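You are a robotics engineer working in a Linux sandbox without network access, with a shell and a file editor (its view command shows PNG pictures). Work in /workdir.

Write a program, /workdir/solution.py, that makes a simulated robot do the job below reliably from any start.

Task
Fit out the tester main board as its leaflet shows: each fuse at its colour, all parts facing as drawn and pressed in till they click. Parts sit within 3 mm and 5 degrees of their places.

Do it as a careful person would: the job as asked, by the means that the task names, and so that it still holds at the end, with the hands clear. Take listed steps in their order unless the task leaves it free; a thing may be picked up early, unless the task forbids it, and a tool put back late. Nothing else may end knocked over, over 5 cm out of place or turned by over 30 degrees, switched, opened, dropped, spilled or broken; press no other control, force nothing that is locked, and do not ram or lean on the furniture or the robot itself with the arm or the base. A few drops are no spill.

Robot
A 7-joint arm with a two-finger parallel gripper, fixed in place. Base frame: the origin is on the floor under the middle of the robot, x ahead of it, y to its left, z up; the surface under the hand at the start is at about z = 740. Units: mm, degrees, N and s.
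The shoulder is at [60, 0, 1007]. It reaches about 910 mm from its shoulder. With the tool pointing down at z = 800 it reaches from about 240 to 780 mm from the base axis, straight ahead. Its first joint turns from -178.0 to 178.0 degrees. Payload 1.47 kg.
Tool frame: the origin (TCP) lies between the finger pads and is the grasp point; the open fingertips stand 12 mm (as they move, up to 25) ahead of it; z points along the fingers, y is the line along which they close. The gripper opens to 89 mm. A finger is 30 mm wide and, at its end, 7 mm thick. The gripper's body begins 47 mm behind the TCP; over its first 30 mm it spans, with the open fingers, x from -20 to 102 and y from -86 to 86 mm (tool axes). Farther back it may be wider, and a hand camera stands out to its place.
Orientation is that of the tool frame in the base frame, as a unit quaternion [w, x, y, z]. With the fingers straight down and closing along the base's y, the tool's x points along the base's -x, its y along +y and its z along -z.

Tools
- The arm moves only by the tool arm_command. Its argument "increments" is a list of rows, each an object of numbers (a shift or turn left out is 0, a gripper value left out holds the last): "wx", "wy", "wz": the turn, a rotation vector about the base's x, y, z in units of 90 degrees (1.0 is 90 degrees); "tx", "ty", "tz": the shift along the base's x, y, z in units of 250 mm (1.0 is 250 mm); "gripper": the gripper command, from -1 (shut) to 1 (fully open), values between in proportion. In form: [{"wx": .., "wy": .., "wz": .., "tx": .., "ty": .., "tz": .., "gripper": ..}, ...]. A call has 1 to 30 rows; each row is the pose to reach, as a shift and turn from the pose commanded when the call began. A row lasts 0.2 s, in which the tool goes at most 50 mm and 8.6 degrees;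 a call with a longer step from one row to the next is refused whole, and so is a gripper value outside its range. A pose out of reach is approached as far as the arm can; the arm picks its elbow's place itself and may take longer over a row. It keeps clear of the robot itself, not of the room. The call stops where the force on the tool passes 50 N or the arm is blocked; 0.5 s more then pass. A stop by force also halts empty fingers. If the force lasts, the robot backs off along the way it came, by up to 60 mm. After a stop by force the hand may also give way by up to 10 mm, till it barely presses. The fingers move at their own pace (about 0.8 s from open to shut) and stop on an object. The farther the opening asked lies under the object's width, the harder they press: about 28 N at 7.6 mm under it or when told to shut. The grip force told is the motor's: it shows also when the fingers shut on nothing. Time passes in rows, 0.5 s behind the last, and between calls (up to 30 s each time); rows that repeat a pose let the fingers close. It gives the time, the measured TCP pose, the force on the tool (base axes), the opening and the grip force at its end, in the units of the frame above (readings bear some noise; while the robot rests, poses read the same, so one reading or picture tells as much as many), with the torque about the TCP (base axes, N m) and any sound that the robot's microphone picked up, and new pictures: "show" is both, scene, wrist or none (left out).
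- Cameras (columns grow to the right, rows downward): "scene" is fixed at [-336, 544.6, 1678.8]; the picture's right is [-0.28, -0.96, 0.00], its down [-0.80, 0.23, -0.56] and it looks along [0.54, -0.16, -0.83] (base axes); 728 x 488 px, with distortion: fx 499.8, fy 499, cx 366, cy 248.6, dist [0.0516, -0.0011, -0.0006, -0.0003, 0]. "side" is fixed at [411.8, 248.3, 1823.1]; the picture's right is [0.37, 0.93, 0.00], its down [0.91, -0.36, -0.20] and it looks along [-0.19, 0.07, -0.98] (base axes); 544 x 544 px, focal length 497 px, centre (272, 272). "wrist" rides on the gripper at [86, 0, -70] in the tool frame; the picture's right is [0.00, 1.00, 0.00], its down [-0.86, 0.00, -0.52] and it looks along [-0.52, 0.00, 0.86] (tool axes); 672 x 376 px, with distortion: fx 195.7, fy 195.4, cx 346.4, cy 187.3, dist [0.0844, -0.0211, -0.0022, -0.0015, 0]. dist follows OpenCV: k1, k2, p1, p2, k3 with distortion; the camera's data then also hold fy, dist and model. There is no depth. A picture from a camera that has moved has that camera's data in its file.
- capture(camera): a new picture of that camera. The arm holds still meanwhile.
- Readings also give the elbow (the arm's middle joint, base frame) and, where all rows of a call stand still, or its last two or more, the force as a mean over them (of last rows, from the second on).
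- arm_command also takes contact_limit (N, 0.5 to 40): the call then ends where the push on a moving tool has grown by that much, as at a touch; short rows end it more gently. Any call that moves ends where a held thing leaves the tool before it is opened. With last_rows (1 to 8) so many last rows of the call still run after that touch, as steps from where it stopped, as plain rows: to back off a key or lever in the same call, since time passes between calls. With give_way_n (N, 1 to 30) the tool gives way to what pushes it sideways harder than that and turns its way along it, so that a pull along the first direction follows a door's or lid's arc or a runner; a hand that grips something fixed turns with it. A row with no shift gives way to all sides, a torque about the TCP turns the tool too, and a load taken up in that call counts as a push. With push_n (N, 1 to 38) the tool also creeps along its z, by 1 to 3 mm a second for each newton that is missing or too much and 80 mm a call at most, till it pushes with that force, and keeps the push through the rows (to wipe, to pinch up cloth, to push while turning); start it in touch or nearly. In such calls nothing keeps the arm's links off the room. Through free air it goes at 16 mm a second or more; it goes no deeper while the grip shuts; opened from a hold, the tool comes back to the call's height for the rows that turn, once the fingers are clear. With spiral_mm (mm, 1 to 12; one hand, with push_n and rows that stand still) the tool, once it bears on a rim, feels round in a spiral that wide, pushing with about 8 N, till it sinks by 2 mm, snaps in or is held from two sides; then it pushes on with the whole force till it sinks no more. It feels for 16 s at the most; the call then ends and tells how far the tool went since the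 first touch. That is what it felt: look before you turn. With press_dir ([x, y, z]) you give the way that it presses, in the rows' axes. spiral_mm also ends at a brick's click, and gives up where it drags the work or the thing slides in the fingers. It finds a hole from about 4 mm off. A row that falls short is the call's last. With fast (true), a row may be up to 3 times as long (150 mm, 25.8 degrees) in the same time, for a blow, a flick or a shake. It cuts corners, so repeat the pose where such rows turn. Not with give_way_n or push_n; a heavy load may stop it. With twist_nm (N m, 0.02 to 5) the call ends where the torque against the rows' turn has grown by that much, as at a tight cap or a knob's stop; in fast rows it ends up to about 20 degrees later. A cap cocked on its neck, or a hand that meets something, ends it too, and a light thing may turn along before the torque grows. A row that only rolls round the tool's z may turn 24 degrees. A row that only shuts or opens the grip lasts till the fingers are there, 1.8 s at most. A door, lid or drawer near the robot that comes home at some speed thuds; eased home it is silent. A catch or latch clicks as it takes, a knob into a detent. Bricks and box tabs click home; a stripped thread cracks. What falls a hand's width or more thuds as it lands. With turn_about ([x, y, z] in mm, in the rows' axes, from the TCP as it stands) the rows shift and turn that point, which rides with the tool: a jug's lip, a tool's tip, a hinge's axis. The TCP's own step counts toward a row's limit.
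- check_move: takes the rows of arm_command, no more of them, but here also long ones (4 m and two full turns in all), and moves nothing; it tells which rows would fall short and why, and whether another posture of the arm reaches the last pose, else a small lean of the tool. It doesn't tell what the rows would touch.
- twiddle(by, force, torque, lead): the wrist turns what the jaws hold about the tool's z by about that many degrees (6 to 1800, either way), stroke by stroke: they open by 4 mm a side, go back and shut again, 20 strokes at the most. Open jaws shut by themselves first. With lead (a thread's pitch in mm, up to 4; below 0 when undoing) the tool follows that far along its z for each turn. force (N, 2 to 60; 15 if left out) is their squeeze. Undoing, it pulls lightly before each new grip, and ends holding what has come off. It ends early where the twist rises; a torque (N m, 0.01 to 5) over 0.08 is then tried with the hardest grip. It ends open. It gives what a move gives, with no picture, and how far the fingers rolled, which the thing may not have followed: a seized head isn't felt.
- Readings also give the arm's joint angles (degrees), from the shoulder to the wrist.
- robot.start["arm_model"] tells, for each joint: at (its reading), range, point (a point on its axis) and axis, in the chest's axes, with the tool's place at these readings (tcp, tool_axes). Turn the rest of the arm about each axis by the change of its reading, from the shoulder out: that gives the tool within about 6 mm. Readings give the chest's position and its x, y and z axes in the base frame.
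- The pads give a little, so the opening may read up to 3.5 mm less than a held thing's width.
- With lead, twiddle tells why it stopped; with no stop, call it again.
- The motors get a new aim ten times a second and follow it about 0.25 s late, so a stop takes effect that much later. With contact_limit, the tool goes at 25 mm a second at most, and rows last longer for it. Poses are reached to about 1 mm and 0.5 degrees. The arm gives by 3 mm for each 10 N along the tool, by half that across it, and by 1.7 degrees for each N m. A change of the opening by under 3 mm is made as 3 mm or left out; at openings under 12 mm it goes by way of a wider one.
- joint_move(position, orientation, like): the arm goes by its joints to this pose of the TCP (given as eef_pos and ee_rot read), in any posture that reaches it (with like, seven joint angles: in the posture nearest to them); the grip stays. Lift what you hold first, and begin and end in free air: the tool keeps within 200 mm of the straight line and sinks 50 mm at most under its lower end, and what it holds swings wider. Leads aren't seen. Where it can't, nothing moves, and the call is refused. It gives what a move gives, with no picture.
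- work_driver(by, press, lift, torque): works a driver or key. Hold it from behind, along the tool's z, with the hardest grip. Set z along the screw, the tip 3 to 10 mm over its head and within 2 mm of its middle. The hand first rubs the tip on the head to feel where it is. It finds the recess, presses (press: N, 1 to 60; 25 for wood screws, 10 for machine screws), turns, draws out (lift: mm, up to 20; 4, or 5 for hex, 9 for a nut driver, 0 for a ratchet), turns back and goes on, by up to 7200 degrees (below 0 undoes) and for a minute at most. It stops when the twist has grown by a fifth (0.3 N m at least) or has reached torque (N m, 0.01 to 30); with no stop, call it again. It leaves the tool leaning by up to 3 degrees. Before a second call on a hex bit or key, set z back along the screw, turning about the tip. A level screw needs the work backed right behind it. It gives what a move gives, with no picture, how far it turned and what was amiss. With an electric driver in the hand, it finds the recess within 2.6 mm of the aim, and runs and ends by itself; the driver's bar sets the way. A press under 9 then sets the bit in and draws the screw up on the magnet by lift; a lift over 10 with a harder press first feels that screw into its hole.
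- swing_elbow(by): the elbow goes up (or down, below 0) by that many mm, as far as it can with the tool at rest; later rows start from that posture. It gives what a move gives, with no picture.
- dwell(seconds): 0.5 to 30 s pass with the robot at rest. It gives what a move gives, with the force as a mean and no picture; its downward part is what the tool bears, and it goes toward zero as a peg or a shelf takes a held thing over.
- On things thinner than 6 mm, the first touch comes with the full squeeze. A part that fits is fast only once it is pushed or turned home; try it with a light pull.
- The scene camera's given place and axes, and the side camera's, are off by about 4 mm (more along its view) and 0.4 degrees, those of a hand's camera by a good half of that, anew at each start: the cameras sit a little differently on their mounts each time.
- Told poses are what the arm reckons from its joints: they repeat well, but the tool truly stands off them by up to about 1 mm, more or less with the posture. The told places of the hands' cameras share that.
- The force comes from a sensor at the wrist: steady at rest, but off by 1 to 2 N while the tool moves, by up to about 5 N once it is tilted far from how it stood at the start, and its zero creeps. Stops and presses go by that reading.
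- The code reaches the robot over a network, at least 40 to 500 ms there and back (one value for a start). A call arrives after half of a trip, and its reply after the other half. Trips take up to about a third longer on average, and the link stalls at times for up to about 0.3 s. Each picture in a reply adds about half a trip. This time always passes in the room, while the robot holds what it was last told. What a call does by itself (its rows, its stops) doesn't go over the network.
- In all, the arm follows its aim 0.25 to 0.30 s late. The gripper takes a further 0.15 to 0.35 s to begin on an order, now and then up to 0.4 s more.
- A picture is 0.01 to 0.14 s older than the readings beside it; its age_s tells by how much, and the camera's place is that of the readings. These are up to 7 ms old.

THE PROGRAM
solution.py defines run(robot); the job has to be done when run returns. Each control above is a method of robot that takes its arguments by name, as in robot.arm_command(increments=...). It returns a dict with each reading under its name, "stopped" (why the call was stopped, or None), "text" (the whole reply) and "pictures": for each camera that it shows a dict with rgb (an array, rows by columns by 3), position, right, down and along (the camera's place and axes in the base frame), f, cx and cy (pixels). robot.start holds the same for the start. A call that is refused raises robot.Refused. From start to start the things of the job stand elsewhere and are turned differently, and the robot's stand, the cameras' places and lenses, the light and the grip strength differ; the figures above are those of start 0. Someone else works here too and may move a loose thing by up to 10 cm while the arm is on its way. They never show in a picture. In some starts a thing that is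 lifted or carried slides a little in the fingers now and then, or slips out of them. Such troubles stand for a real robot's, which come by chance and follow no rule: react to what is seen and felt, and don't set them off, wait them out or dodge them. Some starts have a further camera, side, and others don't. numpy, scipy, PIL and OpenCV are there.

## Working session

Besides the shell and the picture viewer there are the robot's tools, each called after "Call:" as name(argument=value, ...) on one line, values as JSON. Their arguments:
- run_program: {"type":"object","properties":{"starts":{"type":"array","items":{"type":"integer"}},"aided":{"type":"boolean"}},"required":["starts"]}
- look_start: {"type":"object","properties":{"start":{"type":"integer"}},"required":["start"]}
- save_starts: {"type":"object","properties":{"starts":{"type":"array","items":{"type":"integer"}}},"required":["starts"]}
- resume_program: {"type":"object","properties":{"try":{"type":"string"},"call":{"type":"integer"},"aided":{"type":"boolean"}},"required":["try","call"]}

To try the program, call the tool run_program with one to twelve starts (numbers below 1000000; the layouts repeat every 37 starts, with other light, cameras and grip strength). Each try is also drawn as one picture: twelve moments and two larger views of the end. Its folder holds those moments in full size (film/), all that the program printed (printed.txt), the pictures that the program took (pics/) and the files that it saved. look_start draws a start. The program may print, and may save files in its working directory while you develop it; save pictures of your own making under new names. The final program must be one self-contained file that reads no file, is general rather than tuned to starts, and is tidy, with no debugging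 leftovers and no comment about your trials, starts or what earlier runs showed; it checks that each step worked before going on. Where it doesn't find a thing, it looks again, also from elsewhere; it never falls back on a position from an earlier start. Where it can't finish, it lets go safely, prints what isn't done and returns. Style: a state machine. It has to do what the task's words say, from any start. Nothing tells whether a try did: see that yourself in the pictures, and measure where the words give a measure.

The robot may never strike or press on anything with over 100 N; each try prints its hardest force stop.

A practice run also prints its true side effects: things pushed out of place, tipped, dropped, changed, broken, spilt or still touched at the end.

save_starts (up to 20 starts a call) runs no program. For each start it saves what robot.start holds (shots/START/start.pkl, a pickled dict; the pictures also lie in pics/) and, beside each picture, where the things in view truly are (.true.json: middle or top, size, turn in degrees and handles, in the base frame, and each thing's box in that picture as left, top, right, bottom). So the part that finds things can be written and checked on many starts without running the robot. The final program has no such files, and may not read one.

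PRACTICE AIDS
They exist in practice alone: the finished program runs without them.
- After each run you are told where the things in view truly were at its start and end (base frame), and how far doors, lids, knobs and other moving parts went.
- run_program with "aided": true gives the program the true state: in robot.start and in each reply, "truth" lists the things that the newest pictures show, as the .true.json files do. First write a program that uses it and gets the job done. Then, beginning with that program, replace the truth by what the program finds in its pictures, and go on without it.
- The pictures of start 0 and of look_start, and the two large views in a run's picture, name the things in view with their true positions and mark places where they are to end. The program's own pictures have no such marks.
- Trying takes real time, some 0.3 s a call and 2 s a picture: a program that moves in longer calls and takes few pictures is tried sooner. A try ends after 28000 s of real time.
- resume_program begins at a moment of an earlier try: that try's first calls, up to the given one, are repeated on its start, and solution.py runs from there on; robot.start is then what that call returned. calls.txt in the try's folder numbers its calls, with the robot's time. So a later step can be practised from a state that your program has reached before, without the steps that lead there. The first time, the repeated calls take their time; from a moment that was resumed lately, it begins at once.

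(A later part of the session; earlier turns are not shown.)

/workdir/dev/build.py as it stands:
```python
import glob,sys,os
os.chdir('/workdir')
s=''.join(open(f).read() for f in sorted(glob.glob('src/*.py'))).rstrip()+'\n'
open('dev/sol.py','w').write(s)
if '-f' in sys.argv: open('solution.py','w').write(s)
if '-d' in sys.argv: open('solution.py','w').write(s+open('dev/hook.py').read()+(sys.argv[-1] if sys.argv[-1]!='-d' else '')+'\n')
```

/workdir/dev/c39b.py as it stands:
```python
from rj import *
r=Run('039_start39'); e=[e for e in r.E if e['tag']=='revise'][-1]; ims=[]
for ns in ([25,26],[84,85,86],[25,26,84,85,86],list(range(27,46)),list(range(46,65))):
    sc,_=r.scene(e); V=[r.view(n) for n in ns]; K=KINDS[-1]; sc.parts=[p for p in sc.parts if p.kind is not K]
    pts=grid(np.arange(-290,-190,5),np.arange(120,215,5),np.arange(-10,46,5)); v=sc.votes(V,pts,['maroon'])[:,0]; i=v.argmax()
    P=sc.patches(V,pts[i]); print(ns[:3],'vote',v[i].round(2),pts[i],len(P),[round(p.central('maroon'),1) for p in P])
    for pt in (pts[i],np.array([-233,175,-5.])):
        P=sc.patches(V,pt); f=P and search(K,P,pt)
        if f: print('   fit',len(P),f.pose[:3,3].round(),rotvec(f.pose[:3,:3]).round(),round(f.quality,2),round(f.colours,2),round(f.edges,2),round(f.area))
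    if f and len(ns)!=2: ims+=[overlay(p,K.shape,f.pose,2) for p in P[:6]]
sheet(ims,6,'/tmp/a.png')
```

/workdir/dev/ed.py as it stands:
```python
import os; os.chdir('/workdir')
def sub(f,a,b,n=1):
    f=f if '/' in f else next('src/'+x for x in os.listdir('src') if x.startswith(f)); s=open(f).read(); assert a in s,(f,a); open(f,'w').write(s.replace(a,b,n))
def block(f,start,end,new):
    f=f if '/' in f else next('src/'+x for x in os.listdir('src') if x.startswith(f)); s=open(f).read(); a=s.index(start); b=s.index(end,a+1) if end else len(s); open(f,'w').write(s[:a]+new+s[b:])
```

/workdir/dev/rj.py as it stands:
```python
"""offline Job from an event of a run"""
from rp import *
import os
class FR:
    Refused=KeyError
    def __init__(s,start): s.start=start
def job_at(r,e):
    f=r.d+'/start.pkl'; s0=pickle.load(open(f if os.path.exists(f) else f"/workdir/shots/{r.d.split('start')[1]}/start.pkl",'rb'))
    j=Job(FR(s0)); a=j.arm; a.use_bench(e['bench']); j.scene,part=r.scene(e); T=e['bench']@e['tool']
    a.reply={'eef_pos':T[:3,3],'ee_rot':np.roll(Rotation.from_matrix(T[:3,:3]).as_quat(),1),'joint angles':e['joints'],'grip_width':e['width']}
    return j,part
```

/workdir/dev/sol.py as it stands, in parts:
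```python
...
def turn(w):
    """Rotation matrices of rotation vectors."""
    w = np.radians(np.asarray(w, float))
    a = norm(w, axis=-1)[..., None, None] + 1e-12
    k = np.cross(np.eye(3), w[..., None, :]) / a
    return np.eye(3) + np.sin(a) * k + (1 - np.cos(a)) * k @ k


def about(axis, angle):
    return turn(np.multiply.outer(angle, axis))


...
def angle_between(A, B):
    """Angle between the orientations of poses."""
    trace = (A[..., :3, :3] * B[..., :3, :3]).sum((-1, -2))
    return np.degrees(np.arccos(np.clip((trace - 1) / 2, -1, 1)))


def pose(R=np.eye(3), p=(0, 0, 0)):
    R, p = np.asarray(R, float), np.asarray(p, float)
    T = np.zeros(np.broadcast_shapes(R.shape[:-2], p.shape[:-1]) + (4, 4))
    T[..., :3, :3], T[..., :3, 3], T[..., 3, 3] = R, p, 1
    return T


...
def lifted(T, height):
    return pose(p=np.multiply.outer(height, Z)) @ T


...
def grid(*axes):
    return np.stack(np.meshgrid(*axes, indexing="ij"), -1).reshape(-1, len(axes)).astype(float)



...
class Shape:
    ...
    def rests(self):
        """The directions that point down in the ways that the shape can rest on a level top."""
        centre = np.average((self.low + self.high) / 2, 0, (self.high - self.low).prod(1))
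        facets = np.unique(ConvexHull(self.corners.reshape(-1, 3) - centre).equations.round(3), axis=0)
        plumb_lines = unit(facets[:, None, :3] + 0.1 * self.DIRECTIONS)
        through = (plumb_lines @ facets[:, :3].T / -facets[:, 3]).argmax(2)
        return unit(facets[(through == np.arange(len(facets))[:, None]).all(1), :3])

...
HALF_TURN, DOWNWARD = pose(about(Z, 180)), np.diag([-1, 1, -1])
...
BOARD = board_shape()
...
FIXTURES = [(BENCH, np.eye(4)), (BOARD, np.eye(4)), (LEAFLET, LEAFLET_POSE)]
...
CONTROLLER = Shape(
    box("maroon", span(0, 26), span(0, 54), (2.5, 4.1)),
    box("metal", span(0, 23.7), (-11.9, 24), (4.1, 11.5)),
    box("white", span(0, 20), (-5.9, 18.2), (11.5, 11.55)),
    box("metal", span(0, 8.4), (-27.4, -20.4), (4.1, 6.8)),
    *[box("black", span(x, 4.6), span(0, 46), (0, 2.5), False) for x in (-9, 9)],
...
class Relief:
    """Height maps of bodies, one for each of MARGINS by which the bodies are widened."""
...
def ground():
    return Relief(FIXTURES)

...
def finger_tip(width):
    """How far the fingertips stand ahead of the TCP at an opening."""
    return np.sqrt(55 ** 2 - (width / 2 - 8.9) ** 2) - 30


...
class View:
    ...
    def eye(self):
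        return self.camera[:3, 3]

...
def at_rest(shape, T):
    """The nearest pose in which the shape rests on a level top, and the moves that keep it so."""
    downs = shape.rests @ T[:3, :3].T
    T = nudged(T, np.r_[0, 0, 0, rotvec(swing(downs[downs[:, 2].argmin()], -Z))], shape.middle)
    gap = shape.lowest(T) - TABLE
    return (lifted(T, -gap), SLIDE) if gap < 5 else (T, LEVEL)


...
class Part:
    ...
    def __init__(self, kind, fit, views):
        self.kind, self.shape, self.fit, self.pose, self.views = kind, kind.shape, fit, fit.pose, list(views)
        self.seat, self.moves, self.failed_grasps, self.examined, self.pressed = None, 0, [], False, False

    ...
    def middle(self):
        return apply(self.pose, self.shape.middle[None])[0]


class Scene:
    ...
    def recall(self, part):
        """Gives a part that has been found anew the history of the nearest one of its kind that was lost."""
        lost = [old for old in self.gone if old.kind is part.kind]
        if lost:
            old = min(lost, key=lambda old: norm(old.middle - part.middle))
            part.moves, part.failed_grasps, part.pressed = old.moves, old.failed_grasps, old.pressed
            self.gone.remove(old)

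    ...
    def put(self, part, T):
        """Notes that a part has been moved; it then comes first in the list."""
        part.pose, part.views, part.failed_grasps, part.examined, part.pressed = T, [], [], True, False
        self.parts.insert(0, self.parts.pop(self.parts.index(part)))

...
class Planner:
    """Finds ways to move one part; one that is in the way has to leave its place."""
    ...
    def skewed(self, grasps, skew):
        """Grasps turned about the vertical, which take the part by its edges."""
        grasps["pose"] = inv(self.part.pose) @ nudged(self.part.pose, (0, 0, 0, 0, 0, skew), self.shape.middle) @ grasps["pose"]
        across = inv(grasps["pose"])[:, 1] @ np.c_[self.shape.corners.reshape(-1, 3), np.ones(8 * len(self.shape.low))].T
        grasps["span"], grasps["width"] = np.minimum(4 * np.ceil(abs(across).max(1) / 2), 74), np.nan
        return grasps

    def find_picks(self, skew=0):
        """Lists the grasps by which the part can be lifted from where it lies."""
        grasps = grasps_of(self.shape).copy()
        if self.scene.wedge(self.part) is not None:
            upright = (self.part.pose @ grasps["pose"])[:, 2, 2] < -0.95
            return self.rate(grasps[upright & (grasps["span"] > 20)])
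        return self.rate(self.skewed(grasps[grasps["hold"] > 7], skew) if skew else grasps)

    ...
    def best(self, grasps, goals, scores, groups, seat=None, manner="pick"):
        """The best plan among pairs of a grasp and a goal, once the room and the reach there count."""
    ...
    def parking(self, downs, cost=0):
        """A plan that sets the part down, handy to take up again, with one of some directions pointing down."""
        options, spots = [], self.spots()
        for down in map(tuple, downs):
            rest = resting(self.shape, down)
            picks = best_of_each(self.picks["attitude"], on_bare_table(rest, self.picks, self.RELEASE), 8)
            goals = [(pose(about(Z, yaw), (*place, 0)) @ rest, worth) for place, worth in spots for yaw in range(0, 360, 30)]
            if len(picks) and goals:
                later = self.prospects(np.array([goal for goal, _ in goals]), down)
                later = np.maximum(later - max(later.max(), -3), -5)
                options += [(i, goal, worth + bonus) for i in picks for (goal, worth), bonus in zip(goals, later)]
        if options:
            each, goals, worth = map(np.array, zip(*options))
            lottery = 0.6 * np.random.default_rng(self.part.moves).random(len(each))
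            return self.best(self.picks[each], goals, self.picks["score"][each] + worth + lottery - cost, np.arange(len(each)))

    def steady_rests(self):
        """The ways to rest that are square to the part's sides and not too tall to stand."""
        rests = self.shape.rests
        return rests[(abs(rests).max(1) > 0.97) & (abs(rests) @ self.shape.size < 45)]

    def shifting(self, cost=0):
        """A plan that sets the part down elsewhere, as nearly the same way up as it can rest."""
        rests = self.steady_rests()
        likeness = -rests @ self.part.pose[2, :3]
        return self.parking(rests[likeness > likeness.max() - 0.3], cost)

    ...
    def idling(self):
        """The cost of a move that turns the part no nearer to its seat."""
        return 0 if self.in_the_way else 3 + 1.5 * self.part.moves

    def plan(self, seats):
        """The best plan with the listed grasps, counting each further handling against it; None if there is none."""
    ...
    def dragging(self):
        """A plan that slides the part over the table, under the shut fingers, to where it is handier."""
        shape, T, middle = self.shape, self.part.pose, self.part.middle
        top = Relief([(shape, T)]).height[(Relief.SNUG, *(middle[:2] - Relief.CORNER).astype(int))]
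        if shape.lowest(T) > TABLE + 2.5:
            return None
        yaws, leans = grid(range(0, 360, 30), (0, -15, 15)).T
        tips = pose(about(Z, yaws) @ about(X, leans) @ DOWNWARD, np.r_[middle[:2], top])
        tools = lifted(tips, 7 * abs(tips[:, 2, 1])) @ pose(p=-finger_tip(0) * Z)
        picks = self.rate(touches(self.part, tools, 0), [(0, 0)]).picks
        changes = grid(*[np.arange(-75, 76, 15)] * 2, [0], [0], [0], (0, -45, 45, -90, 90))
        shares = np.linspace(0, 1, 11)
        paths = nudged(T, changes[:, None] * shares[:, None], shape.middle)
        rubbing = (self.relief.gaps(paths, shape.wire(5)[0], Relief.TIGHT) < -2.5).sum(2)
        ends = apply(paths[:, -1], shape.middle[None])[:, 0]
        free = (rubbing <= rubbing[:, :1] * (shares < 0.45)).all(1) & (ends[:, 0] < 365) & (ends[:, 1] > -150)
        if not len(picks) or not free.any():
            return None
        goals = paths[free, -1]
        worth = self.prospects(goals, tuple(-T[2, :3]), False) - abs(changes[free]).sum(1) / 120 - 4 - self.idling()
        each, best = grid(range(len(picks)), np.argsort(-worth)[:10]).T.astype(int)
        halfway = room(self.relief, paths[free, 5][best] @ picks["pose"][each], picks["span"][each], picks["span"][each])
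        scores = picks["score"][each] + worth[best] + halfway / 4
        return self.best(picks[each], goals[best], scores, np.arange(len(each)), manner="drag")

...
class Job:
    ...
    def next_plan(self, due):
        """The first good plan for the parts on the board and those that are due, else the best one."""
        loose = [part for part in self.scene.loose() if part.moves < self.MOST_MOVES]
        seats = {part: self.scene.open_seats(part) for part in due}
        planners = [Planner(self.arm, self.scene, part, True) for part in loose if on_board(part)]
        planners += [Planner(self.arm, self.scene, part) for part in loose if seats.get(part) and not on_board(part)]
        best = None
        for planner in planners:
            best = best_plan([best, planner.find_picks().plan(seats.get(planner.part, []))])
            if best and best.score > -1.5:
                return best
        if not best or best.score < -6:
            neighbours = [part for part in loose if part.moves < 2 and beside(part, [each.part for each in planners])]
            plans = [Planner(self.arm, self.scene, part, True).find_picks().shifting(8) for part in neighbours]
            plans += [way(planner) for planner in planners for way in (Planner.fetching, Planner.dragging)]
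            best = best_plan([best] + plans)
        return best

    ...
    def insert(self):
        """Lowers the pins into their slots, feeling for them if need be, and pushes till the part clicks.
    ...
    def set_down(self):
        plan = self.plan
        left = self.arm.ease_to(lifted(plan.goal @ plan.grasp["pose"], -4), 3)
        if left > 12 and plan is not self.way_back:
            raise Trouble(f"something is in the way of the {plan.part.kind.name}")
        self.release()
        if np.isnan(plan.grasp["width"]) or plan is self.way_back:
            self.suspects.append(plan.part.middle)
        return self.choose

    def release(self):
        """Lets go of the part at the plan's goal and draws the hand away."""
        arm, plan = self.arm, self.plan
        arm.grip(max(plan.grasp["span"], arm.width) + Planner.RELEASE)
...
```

View /tmp/a.png

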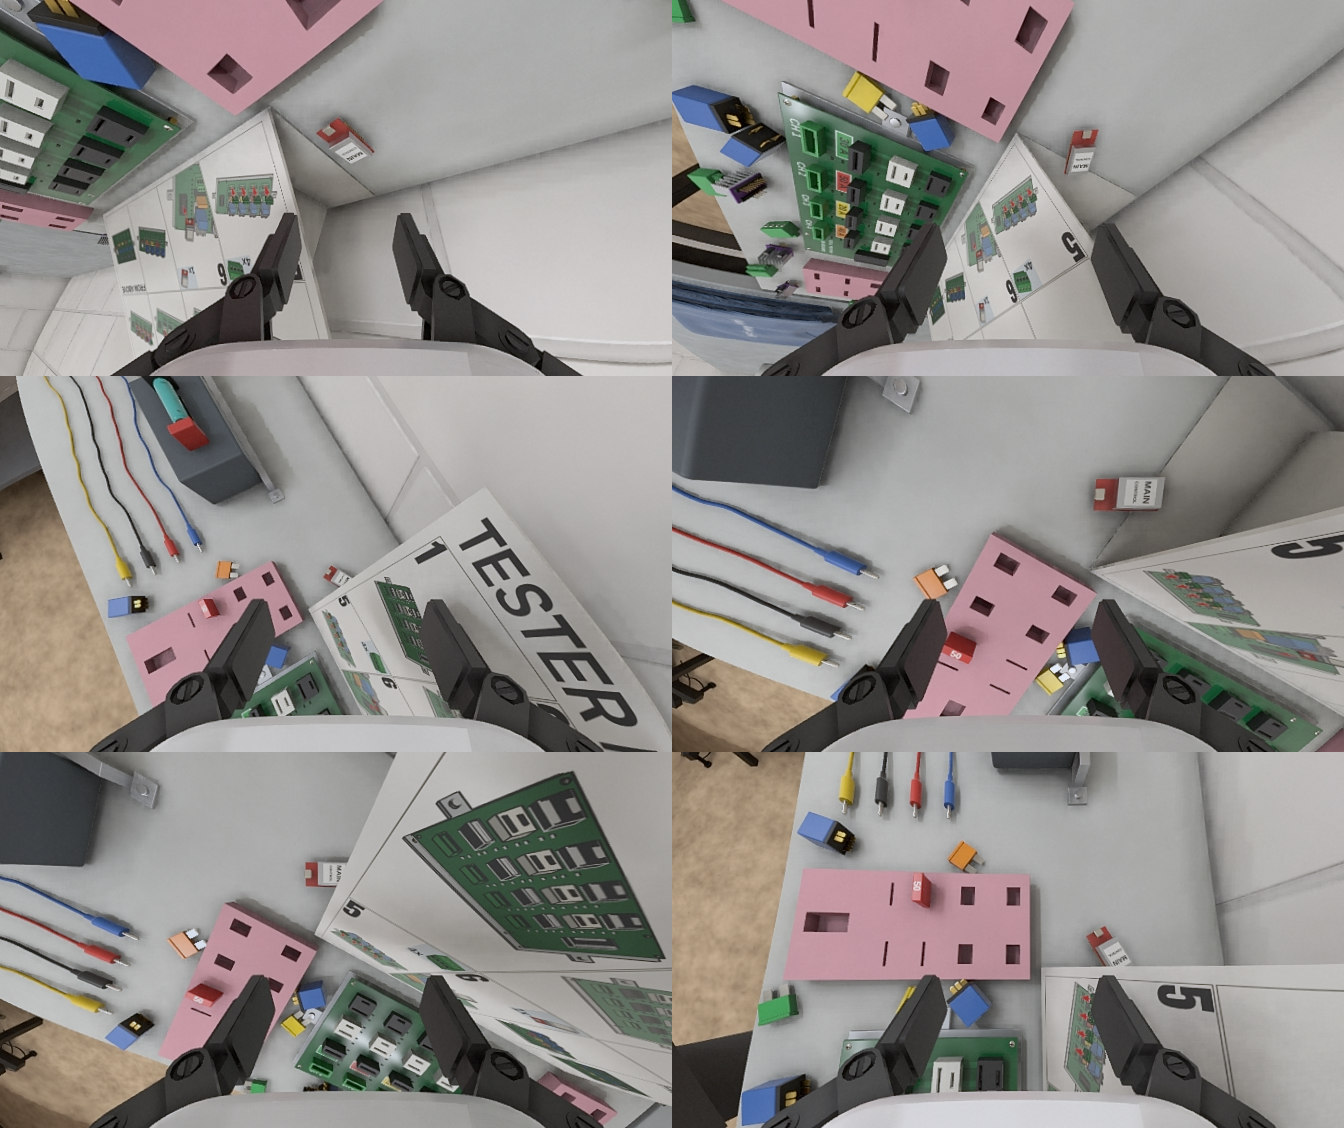

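```bash
cd /workdir/dev; export OMP_NUM_THREADS=1 OPENBLAS_NUM_THREADS=1; sed -i "s/\['maroon'\]/[K.paint]/; s/central('maroon')/central(K.paint)/" c39b.py; python3 c39b.py
```

```text
[25, 26] vote 0.54 [-240.  165.   10.] 2 [np.float32(3.0), np.float32(3.0)]
   fit 2 [-233.  179.    5.] [-29.  38. -67.] 1.18 0.41 0.31 827
   fit 2 [-234.  185.   -7.] [  0.   0. -42.] 0.85 0.29 0.22 1228
[84, 85, 86] vote 0.72 [-240.  165.    5.] 3 [np.float32(3.0), np.float32(3.0), np.float32(3.0)]
   fit 3 [-235.  178.    1.] [-28.  21. -60.] 1.18 0.31 0.35 1089
   fit 3 [-234.  176.    4.] [-38.  13. -58.] 1.02 0.31 0.29 1018
[25, 26, 84] vote 0.78 [-240.  165.    5.] 4 [np.float32(3.0), np.float32(3.0), np.float32(3.0), np.float32(3.0)]
   fit 4 [-235.  173.    2.] [-41.  12. -38.] 1.03 0.27 0.3 830
   fit 4 [-234.  186.   -3.] [  1.  18. -43.] 1.0 0.37 0.25 1226
[27, 28, 29] vote 0.05 [-215.  120.  -10.] 5 [np.float32(0.0), np.float32(0.0), np.float32(0.1), np.float32(0.0), np.float32(0.0)]
[46, 47, 48] vote 0.62 [-240.  160.   15.] 2 [np.float32(2.8), np.float32(3.0)]
   fit 2 [-234.  174.    1.] [-27.   8. -45.] 1.62 0.72 0.36 955
   fit 3 [-234.  176.   -0.] [ 21.  32. 127.] 1.21 0.33 0.35 536
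```

View /tmp/a.png

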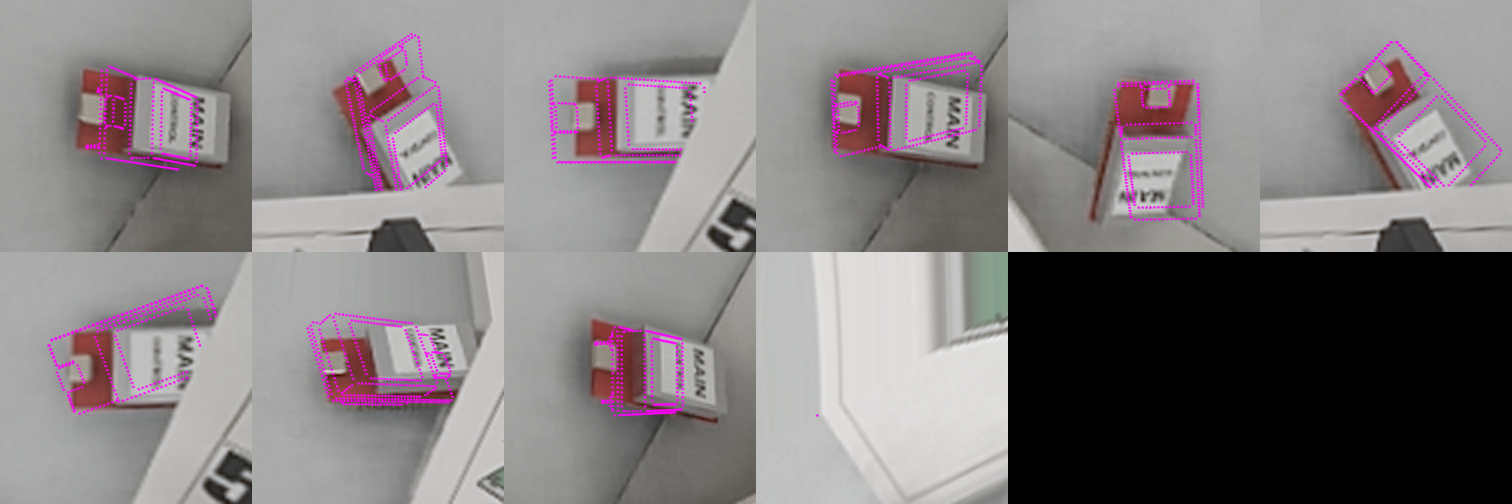

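```bash
cd /workdir; grep -n "ground()" src/*.py; cat > /tmp/e3.py <<'E'
import sys; sys.path.insert(0,'/workdir/dev')
from ed import *
sub('24','    return Relief(FIXTURES)','    return Relief([(BOARD, np.eye(4))])')
sub('50','''        rests = self.shape.rests
        return rests[(abs(rests).max(1) > 0.97) & (abs(rests) @ self.shape.size < 45)]
''','''        rests = self.shape.rests
        slants = -about(Y, (-20, 20)) @ Z if self.shape is CONTROLLER else rests[:0]
        return np.concatenate([rests[(abs(rests).max(1) > 0.97) & (abs(rests) @ self.shape.size < 45)], slants])
''')
sub('50','''"""The ways to rest that are square to the part's sides and not too tall to stand."""''','''"""The ways to rest that are square and not too tall; the low controller also settles from a slant."""''')
sub('50','3 + 1.5 * self.part.moves','3 + 4 * self.part.moves')
sub('50','''            lottery = 0.6 * np.random.default_rng(self.part.moves).random(len(each))
            return self.best(self.picks[each], goals, self.picks["score"][each] + worth + lottery - cost, np.arange(len(each)))
''','''            for former in self.part.places + [self.part.pose]:
                worth -= 3 * (norm((goals - former)[:, :3, 3], axis=1) < 60) * (angle_between(goals, former) < 50)
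            return self.best(self.picks[each], goals, self.picks["score"][each] + worth - cost, np.arange(len(each)))
''')
sub('50','''        yaws, leans = grid(range(0, 360, 30), (0, -15, 15)).T
        tips = pose(about(Z, yaws) @ about(X, leans) @ DOWNWARD, np.r_[middle[:2], top])
        tools = lifted(tips, 7 * abs(tips[:, 2, 1])) @ pose(p=-finger_tip(0) * Z)
''','''        leans = turn([0 * X] + [angle * axis for angle in (-40, -20, 20, 40) for axis in (X, Y)])
        R = (about(Z, np.arange(0, 360, 30))[:, None] @ leans @ DOWNWARD).reshape(-1, 3, 3)
        low_edges = -np.sign(R[:, 2].round(2)) * (15.5, 7, finger_tip(0))
        tools = pose(R, np.r_[middle[:2], top]) @ pose(p=-low_edges)
''')
sub('50','''        grasps["span"], grasps["width"] = np.minimum(4 * np.ceil(abs(across).max(1) / 2), 74), np.nan
''','''        grasps["span"], grasps["width"] = np.minimum(4 * np.ceil(abs(across).max(1) / 2), 74), np.nan
        grasps["score"] -= np.maximum(12 - grasps["hold"], 0) * abs(skew) / 60
''')
sub('34','''self.seat, self.moves, self.failed_grasps, self.examined, self.pressed = None, 0, [], False, False''','''self.seat, self.examined, self.pressed = None, False, False
        self.moves, self.places, self.failed_grasps = 0, [], []''')
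sub('34','''part.moves, part.failed_grasps, part.pressed = old.moves, old.failed_grasps, old.pressed''','''part.moves, part.places, part.failed_grasps = old.moves, old.places, old.failed_grasps
            part.pressed = old.pressed''')
sub('34','''        part.pose, part.views, part.failed_grasps, part.examined, part.pressed = T''','''        part.places.append(part.pose)
        part.pose, part.views, part.failed_grasps, part.examined, part.pressed = T''')
sub('60','''            plans = [Planner(self.arm, self.scene, part, True).find_picks().shifting(8) for part in neighbours]
''','''            cost = 8 + 4 * min([planner.part.moves for planner in planners], default=0)
            plans = [Planner(self.arm, self.scene, part, True).find_picks().shifting(cost) for part in neighbours]
''')
sub('60','''            self.suspects.append(plan.part.middle)
        return self.choose

    def release''','''            self.suspects.append(plan.part.middle)
        else:
            plan.part.pose = at_rest(plan.part.shape, plan.goal)[0]
        return self.choose

    def release''')
E
python3 /tmp/e3.py; cd dev; export OMP_NUM_THREADS=1 OPENBLAS_NUM_THREADS=1; python3 build.py; python3 c39b.py;  (python3 sim.py -6 0 1 2 3 4 5 6 7 8 > /tmp/s1.txt 2>&1 &) ; python3 sim.py -6 9 10 11 12 13 14 20 21 24 > /tmp/s2.txt 2>&1; sleep 5; cat /tmp/s1.txt /tmp/s2.txt
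```

```text
src/24_relief.py:48:def ground():
src/34_parts.py:30:    inside = -2 - ground().gap(poses, shape.core, Relief.TIGHT)
[25, 26] vote 0.54 [-240.  165.   10.] 2 [np.float32(3.0), np.float32(3.0)]
   fit 2 [-229.  180.   -1.] [  0.   0. -61.] 2.14 0.98 0.47 1178
   fit 2 [-226.  181.   -5.] [ -5. -10. -62.] 2.76 1.22 0.62 1170
[84, 85, 86] vote 0.72 [-240.  165.    5.] 3 [np.float32(3.0), np.float32(3.0), np.float32(3.0)]
   fit 3 [-229.  181.   -7.] [  0.   0. -62.] 1.87 0.8 0.43 1200
   fit 3 [-227.  182.   -5.] [ -0.  -3. -62.] 2.66 1.06 0.64 1161
[25, 26, 84] vote 0.78 [-240.  165.    5.] 4 [np.float32(3.0), np.float32(3.0), np.float32(3.0), np.float32(3.0)]
   fit 4 [-226.  182.   -5.] [ -4.  -9. -61.] 2.83 1.09 0.69 1193
   fit 4 [-227.  182.   -6.] [ -2.  -5. -62.] 2.58 1.1 0.59 1192
[27, 28, 29] vote 0.05 [-215.  120.  -10.] 5 [np.float32(0.0), np.float32(0.0), np.float32(0.1), np.float32(0.0), np.float32(0.0)]
   fit 5 [-190.  118.   -0.] [ 44. -27. 118.] 1.32 0.85 0.19 702
[46, 47, 48] vote 0.62 [-240.  160.   15.] 2 [np.float32(2.8), np.float32(3.0)]
   fit 2 [-233.  169.   10.] [-31.  10. -40.] 1.54 0.56 0.39 792
   fit 3 [-227.  181.   -5.] [ -5.  -9. -61.] 2.73 1.07 0.67 817
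0 moves 33 cpu 27  []
     relay [-340,-62,-3] up[-0.0,1.0,-0.0] x h6 +8 -22>-22 s-6.1 park[-133,-130]up[0.0,1.0,-0.0]
1 moves 34 cpu 31  []
     relay [-335,-82,-3] up[-0.0,1.0,-0.0] x h0 +0 20>20 s-7.4 DRAG park[-365,-95]up[-0.0,1.0,-0.0]
     relay [-365,-82,-3] up[-0.0,1.0,-0.0] x h18 +14 7>7 s-7.2 park[-105,-143]up[0.0,1.0,-0.0]
     relay [-105,-130,-3] up[0.0,1.0,-0.0] x h16 +14 45>-45 s-1.1 park[-105,-130]up[0.0,0.0,1.0]
     relay [-105,-130,7] up[0.0,0.0,1.0] x h18 +14 -8>-8 s4.5 IN 4
     relay [-253,150,-3] up[-0.0,1.0,-0.0] SKEW x h14 +4 37>37 s-9.9 park[-116,-124]up[0.0,1.0,-0.0]
2 moves 35 cpu 28  []
     ellow fuse [-170,-21,-9] up[0.0,-1.0,-0.0] z h5 +8 -7>-8 s-6.4 park[-157,-121]up[0.0,-1.0,0.1]
     controller [-244,172,-5] up[0.0,0.0,1.0] x h0 +0 -40>-40 s-10.1 DRAG park[-304,157]up[0.0,0.0,1.0]
3 moves 37 cpu 39  []
     relay [-177,-98,-3] up[-0.0,1.0,-0.0] z h6 +14 -23>-23 s-6.9 park[-39,-141]up[0.0,1.0,-0.0]
     ellow fuse [-171,10,-6] up[0.3,-1.0,0.0] z h0 +0 0>0 s-8.7 DRAG park[-175,-6]up[0.3,-1.0,0.0]
     ellow fuse [-171,-5,-11] up[0.0,-1.0,0.1] x h8 +14 4>4 s-7.8 park[-159,-123]up[0.0,-1.0,0.1]
     inal block [342,119,-7] up[-0.0,1.0,-0.0] z h10 +14 15>15 s-6.3 park[346,-60]up[0.0,1.0,0.0]
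     inal block [314,74,-7] up[0.0,1.0,0.0] z h12 +14 0>0 s-6.5 park[345,-63]up[0.0,1.0,0.0]
     controller [22,-104,1] up[-0.0,0.2,-1.0] x h10 +14 11>-0 s-3.8 park[160,-125]up[-0.0,-0.0,-1.0]
     controller [160,-125,-5] up[-0.0,0.0,-1.0] y h5 +8 60>-21 s-4.3 park[160,-123]up[-1.0,0.0,-0.2]
     controller [160,-125,-1] up[-1.0,0.0,-0.2] y h6 +14 -31>48 s-2.6 park[310,-124]up[-0.3,0.0,0.9]
     controller [310,-125,-5] up[-0.0,0.0,1.0] x h13 +14 0>0 s4.0 IN 113
4 moves 37 cpu 38  []
     red fuse [-357,40,-11] up[0.0,-1.0,0.1] x h6 +14 12>12 s-6.4 park[-157,-121]up[0.0,-1.0,0.1]
     relay [-351,79,-3] up[0.0,1.0,-0.0] SKEW x h18 +14 30>30 s-6.6 park[-349,-114]up[0.0,1.0,-0.0]
     relay [-298,156,-3] up[-0.0,1.0,-0.0] SKEW x h19 +14 22>22 s-7.2 park[149,-131]up[0.0,1.0,-0.0]
     controller [-184,-34,-5] up[0.0,0.0,-1.0] y h7 +14 -7>-8 s-5.6 park[-155,-125]up[-0.0,-0.0,-1.0]
     controller [-155,-125,-5] up[-0.0,0.0,-1.0] y h5 +14 -38>44 s-4.4 park[162,-125]up[1.0,0.0,-0.2]
     controller [160,-125,-1] up[1.0,0.0,-0.2] y h5 +14 -39>40 s-1.9 park[161,-125]up[0.3,0.0,0.9]
     controller [160,-125,-5] up[0.0,0.0,1.0] x h13 +14 0>0 s4.0 IN 113
5 moves 37 cpu 30  []
     relay [-181,-19,-1] up[-0.1,1.0,-0.0] z h6 +14 14>23 s-6.8 park[-161,-136]up[0.0,1.0,-0.0]
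     ellow fuse [-162,90,-11] up[0.0,1.0,0.1] x h0 +0 0>0 s-9.8 DRAG park[-158,44]up[0.0,1.0,0.1]
     inal block [232,119,-7] up[0.0,1.0,0.0] z h0 +0 -20>-20 s-9.6 DRAG park[288,130]up[0.0,1.0,0.0]
     inal block [292,134,-7] up[-0.0,1.0,0.0] x h13 +14 8>8 s-7.4 park[340,-126]up[0.0,1.0,0.0]
     inal block [340,-120,-7] up[0.0,1.0,0.0] x h10 +14 -37>52 s-0.8 park[110,-130]up[0.0,0.0,1.0]
     inal block [110,-130,0] up[0.0,0.0,1.0] x h16 +14 0>0 s4.2 IN 60
6 moves 31 cpu 23  []
7 moves 35 cpu 26  []
9 moves 30 cpu 24  []
10 moves 36 cpu 32  []
     oad module [185,101,5] up[0.8,-0.4,-0.5] z h0 +0 20>20 s-9.0 DRAG park[151,81]up[0.8,-0.4,-0.5]
     oad module [155,86,2] up[1.0,-0.0,-0.1] y h8 +14 4>4 s-10.0 park[324,-128]up[1.0,0.0,-0.1]
     oad module [330,-125,2] up[1.0,0.0,-0.1] y h5 +14 -26>68 s-4.8 park[260,-130]up[0.0,0.0,1.0]
     oad module [260,-130,0] up[0.0,0.0,1.0] x h14 +14 -15>-15 s2.8 IN 60
     relay [-267,133,-3] up[0.0,1.0,-0.0] SKEW x h16 +14 -23>-23 s-6.1 park[-22,-130]up[0.0,1.0,-0.0]
11 moves 28 cpu 20  []
     relay [-159,72,2] up[0.5,0.9,-0.0] z h7 +14 1>30 s-7.3 park[-101,-124]up[0.0,1.0,-0.0]
12 moves 32 cpu 34  []
     controller [-90,95,8] up[0.9,-0.4,0.3] z h5 +8 41>60 s-12.8 park[280,142]up[1.0,0.0,-0.2]
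13 moves 33 cpu 22  []
     controller [-62,-108,-1] up[1.0,-0.0,-0.1] y h8 +14 -8>-6 s-6.3 park[330,-123]up[1.0,0.0,-0.2]
14 moves 37 cpu 40  []
     relay [-242,115,-3] up[0.0,1.0,-0.0] x h0 +0 0>0 s-7.8 DRAG park[-299,143]up[0.0,1.0,-0.0]
     relay [-287,145,-3] up[0.0,1.0,-0.0] x h18 +14 0>0 s-6.7 park[-368,-120]up[0.0,1.0,-0.0]
     relay [-355,-120,-3] up[0.0,1.0,-0.0] x h17 +14 -23>67 s0.1 park[-355,-120]up[0.0,0.0,1.0]
     relay [-355,-120,7] up[0.0,0.0,1.0] x h18 +14 0>0 s4.7 IN 60
     ellow fuse [-175,62,-11] up[0.0,1.0,0.1] x h6 +4 -26>-26 s-7.2 park[-353,64]up[0.0,1.0,0.1]
     ellow fuse [-365,130,-11] up[0.0,1.0,0.1] x h8 +14 57>-30 s-6.3 IN 4
     inal block [372,-74,-7] up[0.0,1.0,-0.0] SKEW x h13 +8 0>0 s-6.9 park[325,141]up[0.0,1.0,0.0]
     inal block [162,84,-7] up[-0.0,1.0,0.0] z h0 +0 -20>-20 s-7.7 DRAG park[192,78]up[-0.0,1.0,0.0]
     inal block [192,84,-7] up[-0.0,1.0,0.0] x h14 +14 0>0 s-7.9 park[195,53]up[0.0,1.0,0.0]
     inal block [190,50,-7] up[0.0,1.0,-0.0] x h15 +14 0>0 s-10.8 park[196,-40]up[0.0,1.0,0.0]
     inal block [190,-40,-7] up[0.0,1.0,-0.0] x h15 +14 0>0 s-14.9 park[193,-45]up[0.0,1.0,0.0]
     inal block [190,-40,-7] up[0.0,1.0,0.0] x h11 +14 -30>60 s-1.4 park[265,-135]up[0.0,0.0,1.0]
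     inal block [265,-135,0] up[0.0,0.0,1.0] x h16 +14 -8>-8 s4.3 IN 60
20 moves 37 cpu 33  []
     relay [-275,169,8] up[-0.0,-0.1,-1.0] SKEW y h18 +14 40>43 s-8.0 park[45,-130]up[-0.0,-0.0,-1.0]
     relay [45,-130,7] up[-0.0,-0.0,-1.0] x h16 +14 53>-37 s0.4 park[56,-124]up[0.0,-1.0,-0.0]
     relay [45,-130,-3] up[0.0,-1.0,-0.0] x h16 +14 -38>53 s0.5 park[45,-130]up[0.0,0.0,1.0]
     relay [45,-130,7] up[0.0,0.0,1.0] x h18 +14 -8>-8 s4.4 IN 4
     relay [-333,61,-3] up[0.0,1.0,-0.0] x h0 +0 20>20 s-8.0 DRAG park[-364,19]up[0.0,1.0,-0.0]
     relay [-363,31,-3] up[-0.0,1.0,-0.0] x h19 +14 -22>-22 s-7.5 park[-166,-131]up[0.0,1.0,-0.0]
     relay [-155,-125,-3] up[0.0,1.0,-0.0] x h14 +14 45>-45 s0.4 park[-155,-125]up[0.0,0.0,1.0]
     relay [-155,-125,7] up[0.0,0.0,1.0] x h18 +14 -8>-8 s4.6 IN 60
21 moves 29 cpu 18  []
24 moves 34 cpu 34  []
     relay [-168,-1,2] up[-0.3,1.0,-0.0] z h6 +14 -6>-23 s-6.7 park[-332,-70]up[0.0,1.0,-0.0]
     relay [-316,55,-3] up[-0.0,1.0,-0.0] z h0 +0 0>0 s-7.2 DRAG park[-342,67]up[-0.0,1.0,-0.0]
     relay [-165,67,-3] up[-0.0,1.0,-0.0] z h5 +8 0>0 s-8.7 park[-345,-83]up[0.0,1.0,-0.0]
     inal block [166,73,-7] up[0.0,1.0,0.0] z h0 +0 0>0 s-8.3 DRAG park[161,57]up[0.0,1.0,0.0]
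```

```bash
cd /workdir; wc -l src/*.py; ls runs | tail -5
```

```text
Wedged fuse hang tests: start 9 creeps 0.012 mm/s/N quietly (foam share ~1N); starts 1, 7: gripped fuse chatters, slides 10-22 mm in the pads (1 rose 3.5mm per try). Seams run along foam y.
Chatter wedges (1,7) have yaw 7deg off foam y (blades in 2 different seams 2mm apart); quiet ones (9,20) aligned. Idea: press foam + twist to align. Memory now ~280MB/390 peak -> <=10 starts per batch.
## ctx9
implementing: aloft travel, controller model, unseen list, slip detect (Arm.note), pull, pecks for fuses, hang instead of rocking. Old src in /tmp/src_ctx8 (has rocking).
    78 src/10_math.py
    42 src/15_paint.py
    26 src/16_paint.py
    94 src/20_shape.py
   109 src/22_models.py
    49 src/24_relief.py
   229 src/30_view.py
   117 src/32_bench.py
   302 src/34_parts.py
   315 src/40_arm.py
   311 src/50_plan.py
   453 src/60_job.py
  2125 total
036_start1
037_start7
038_start7
039_start39
039_start41
```

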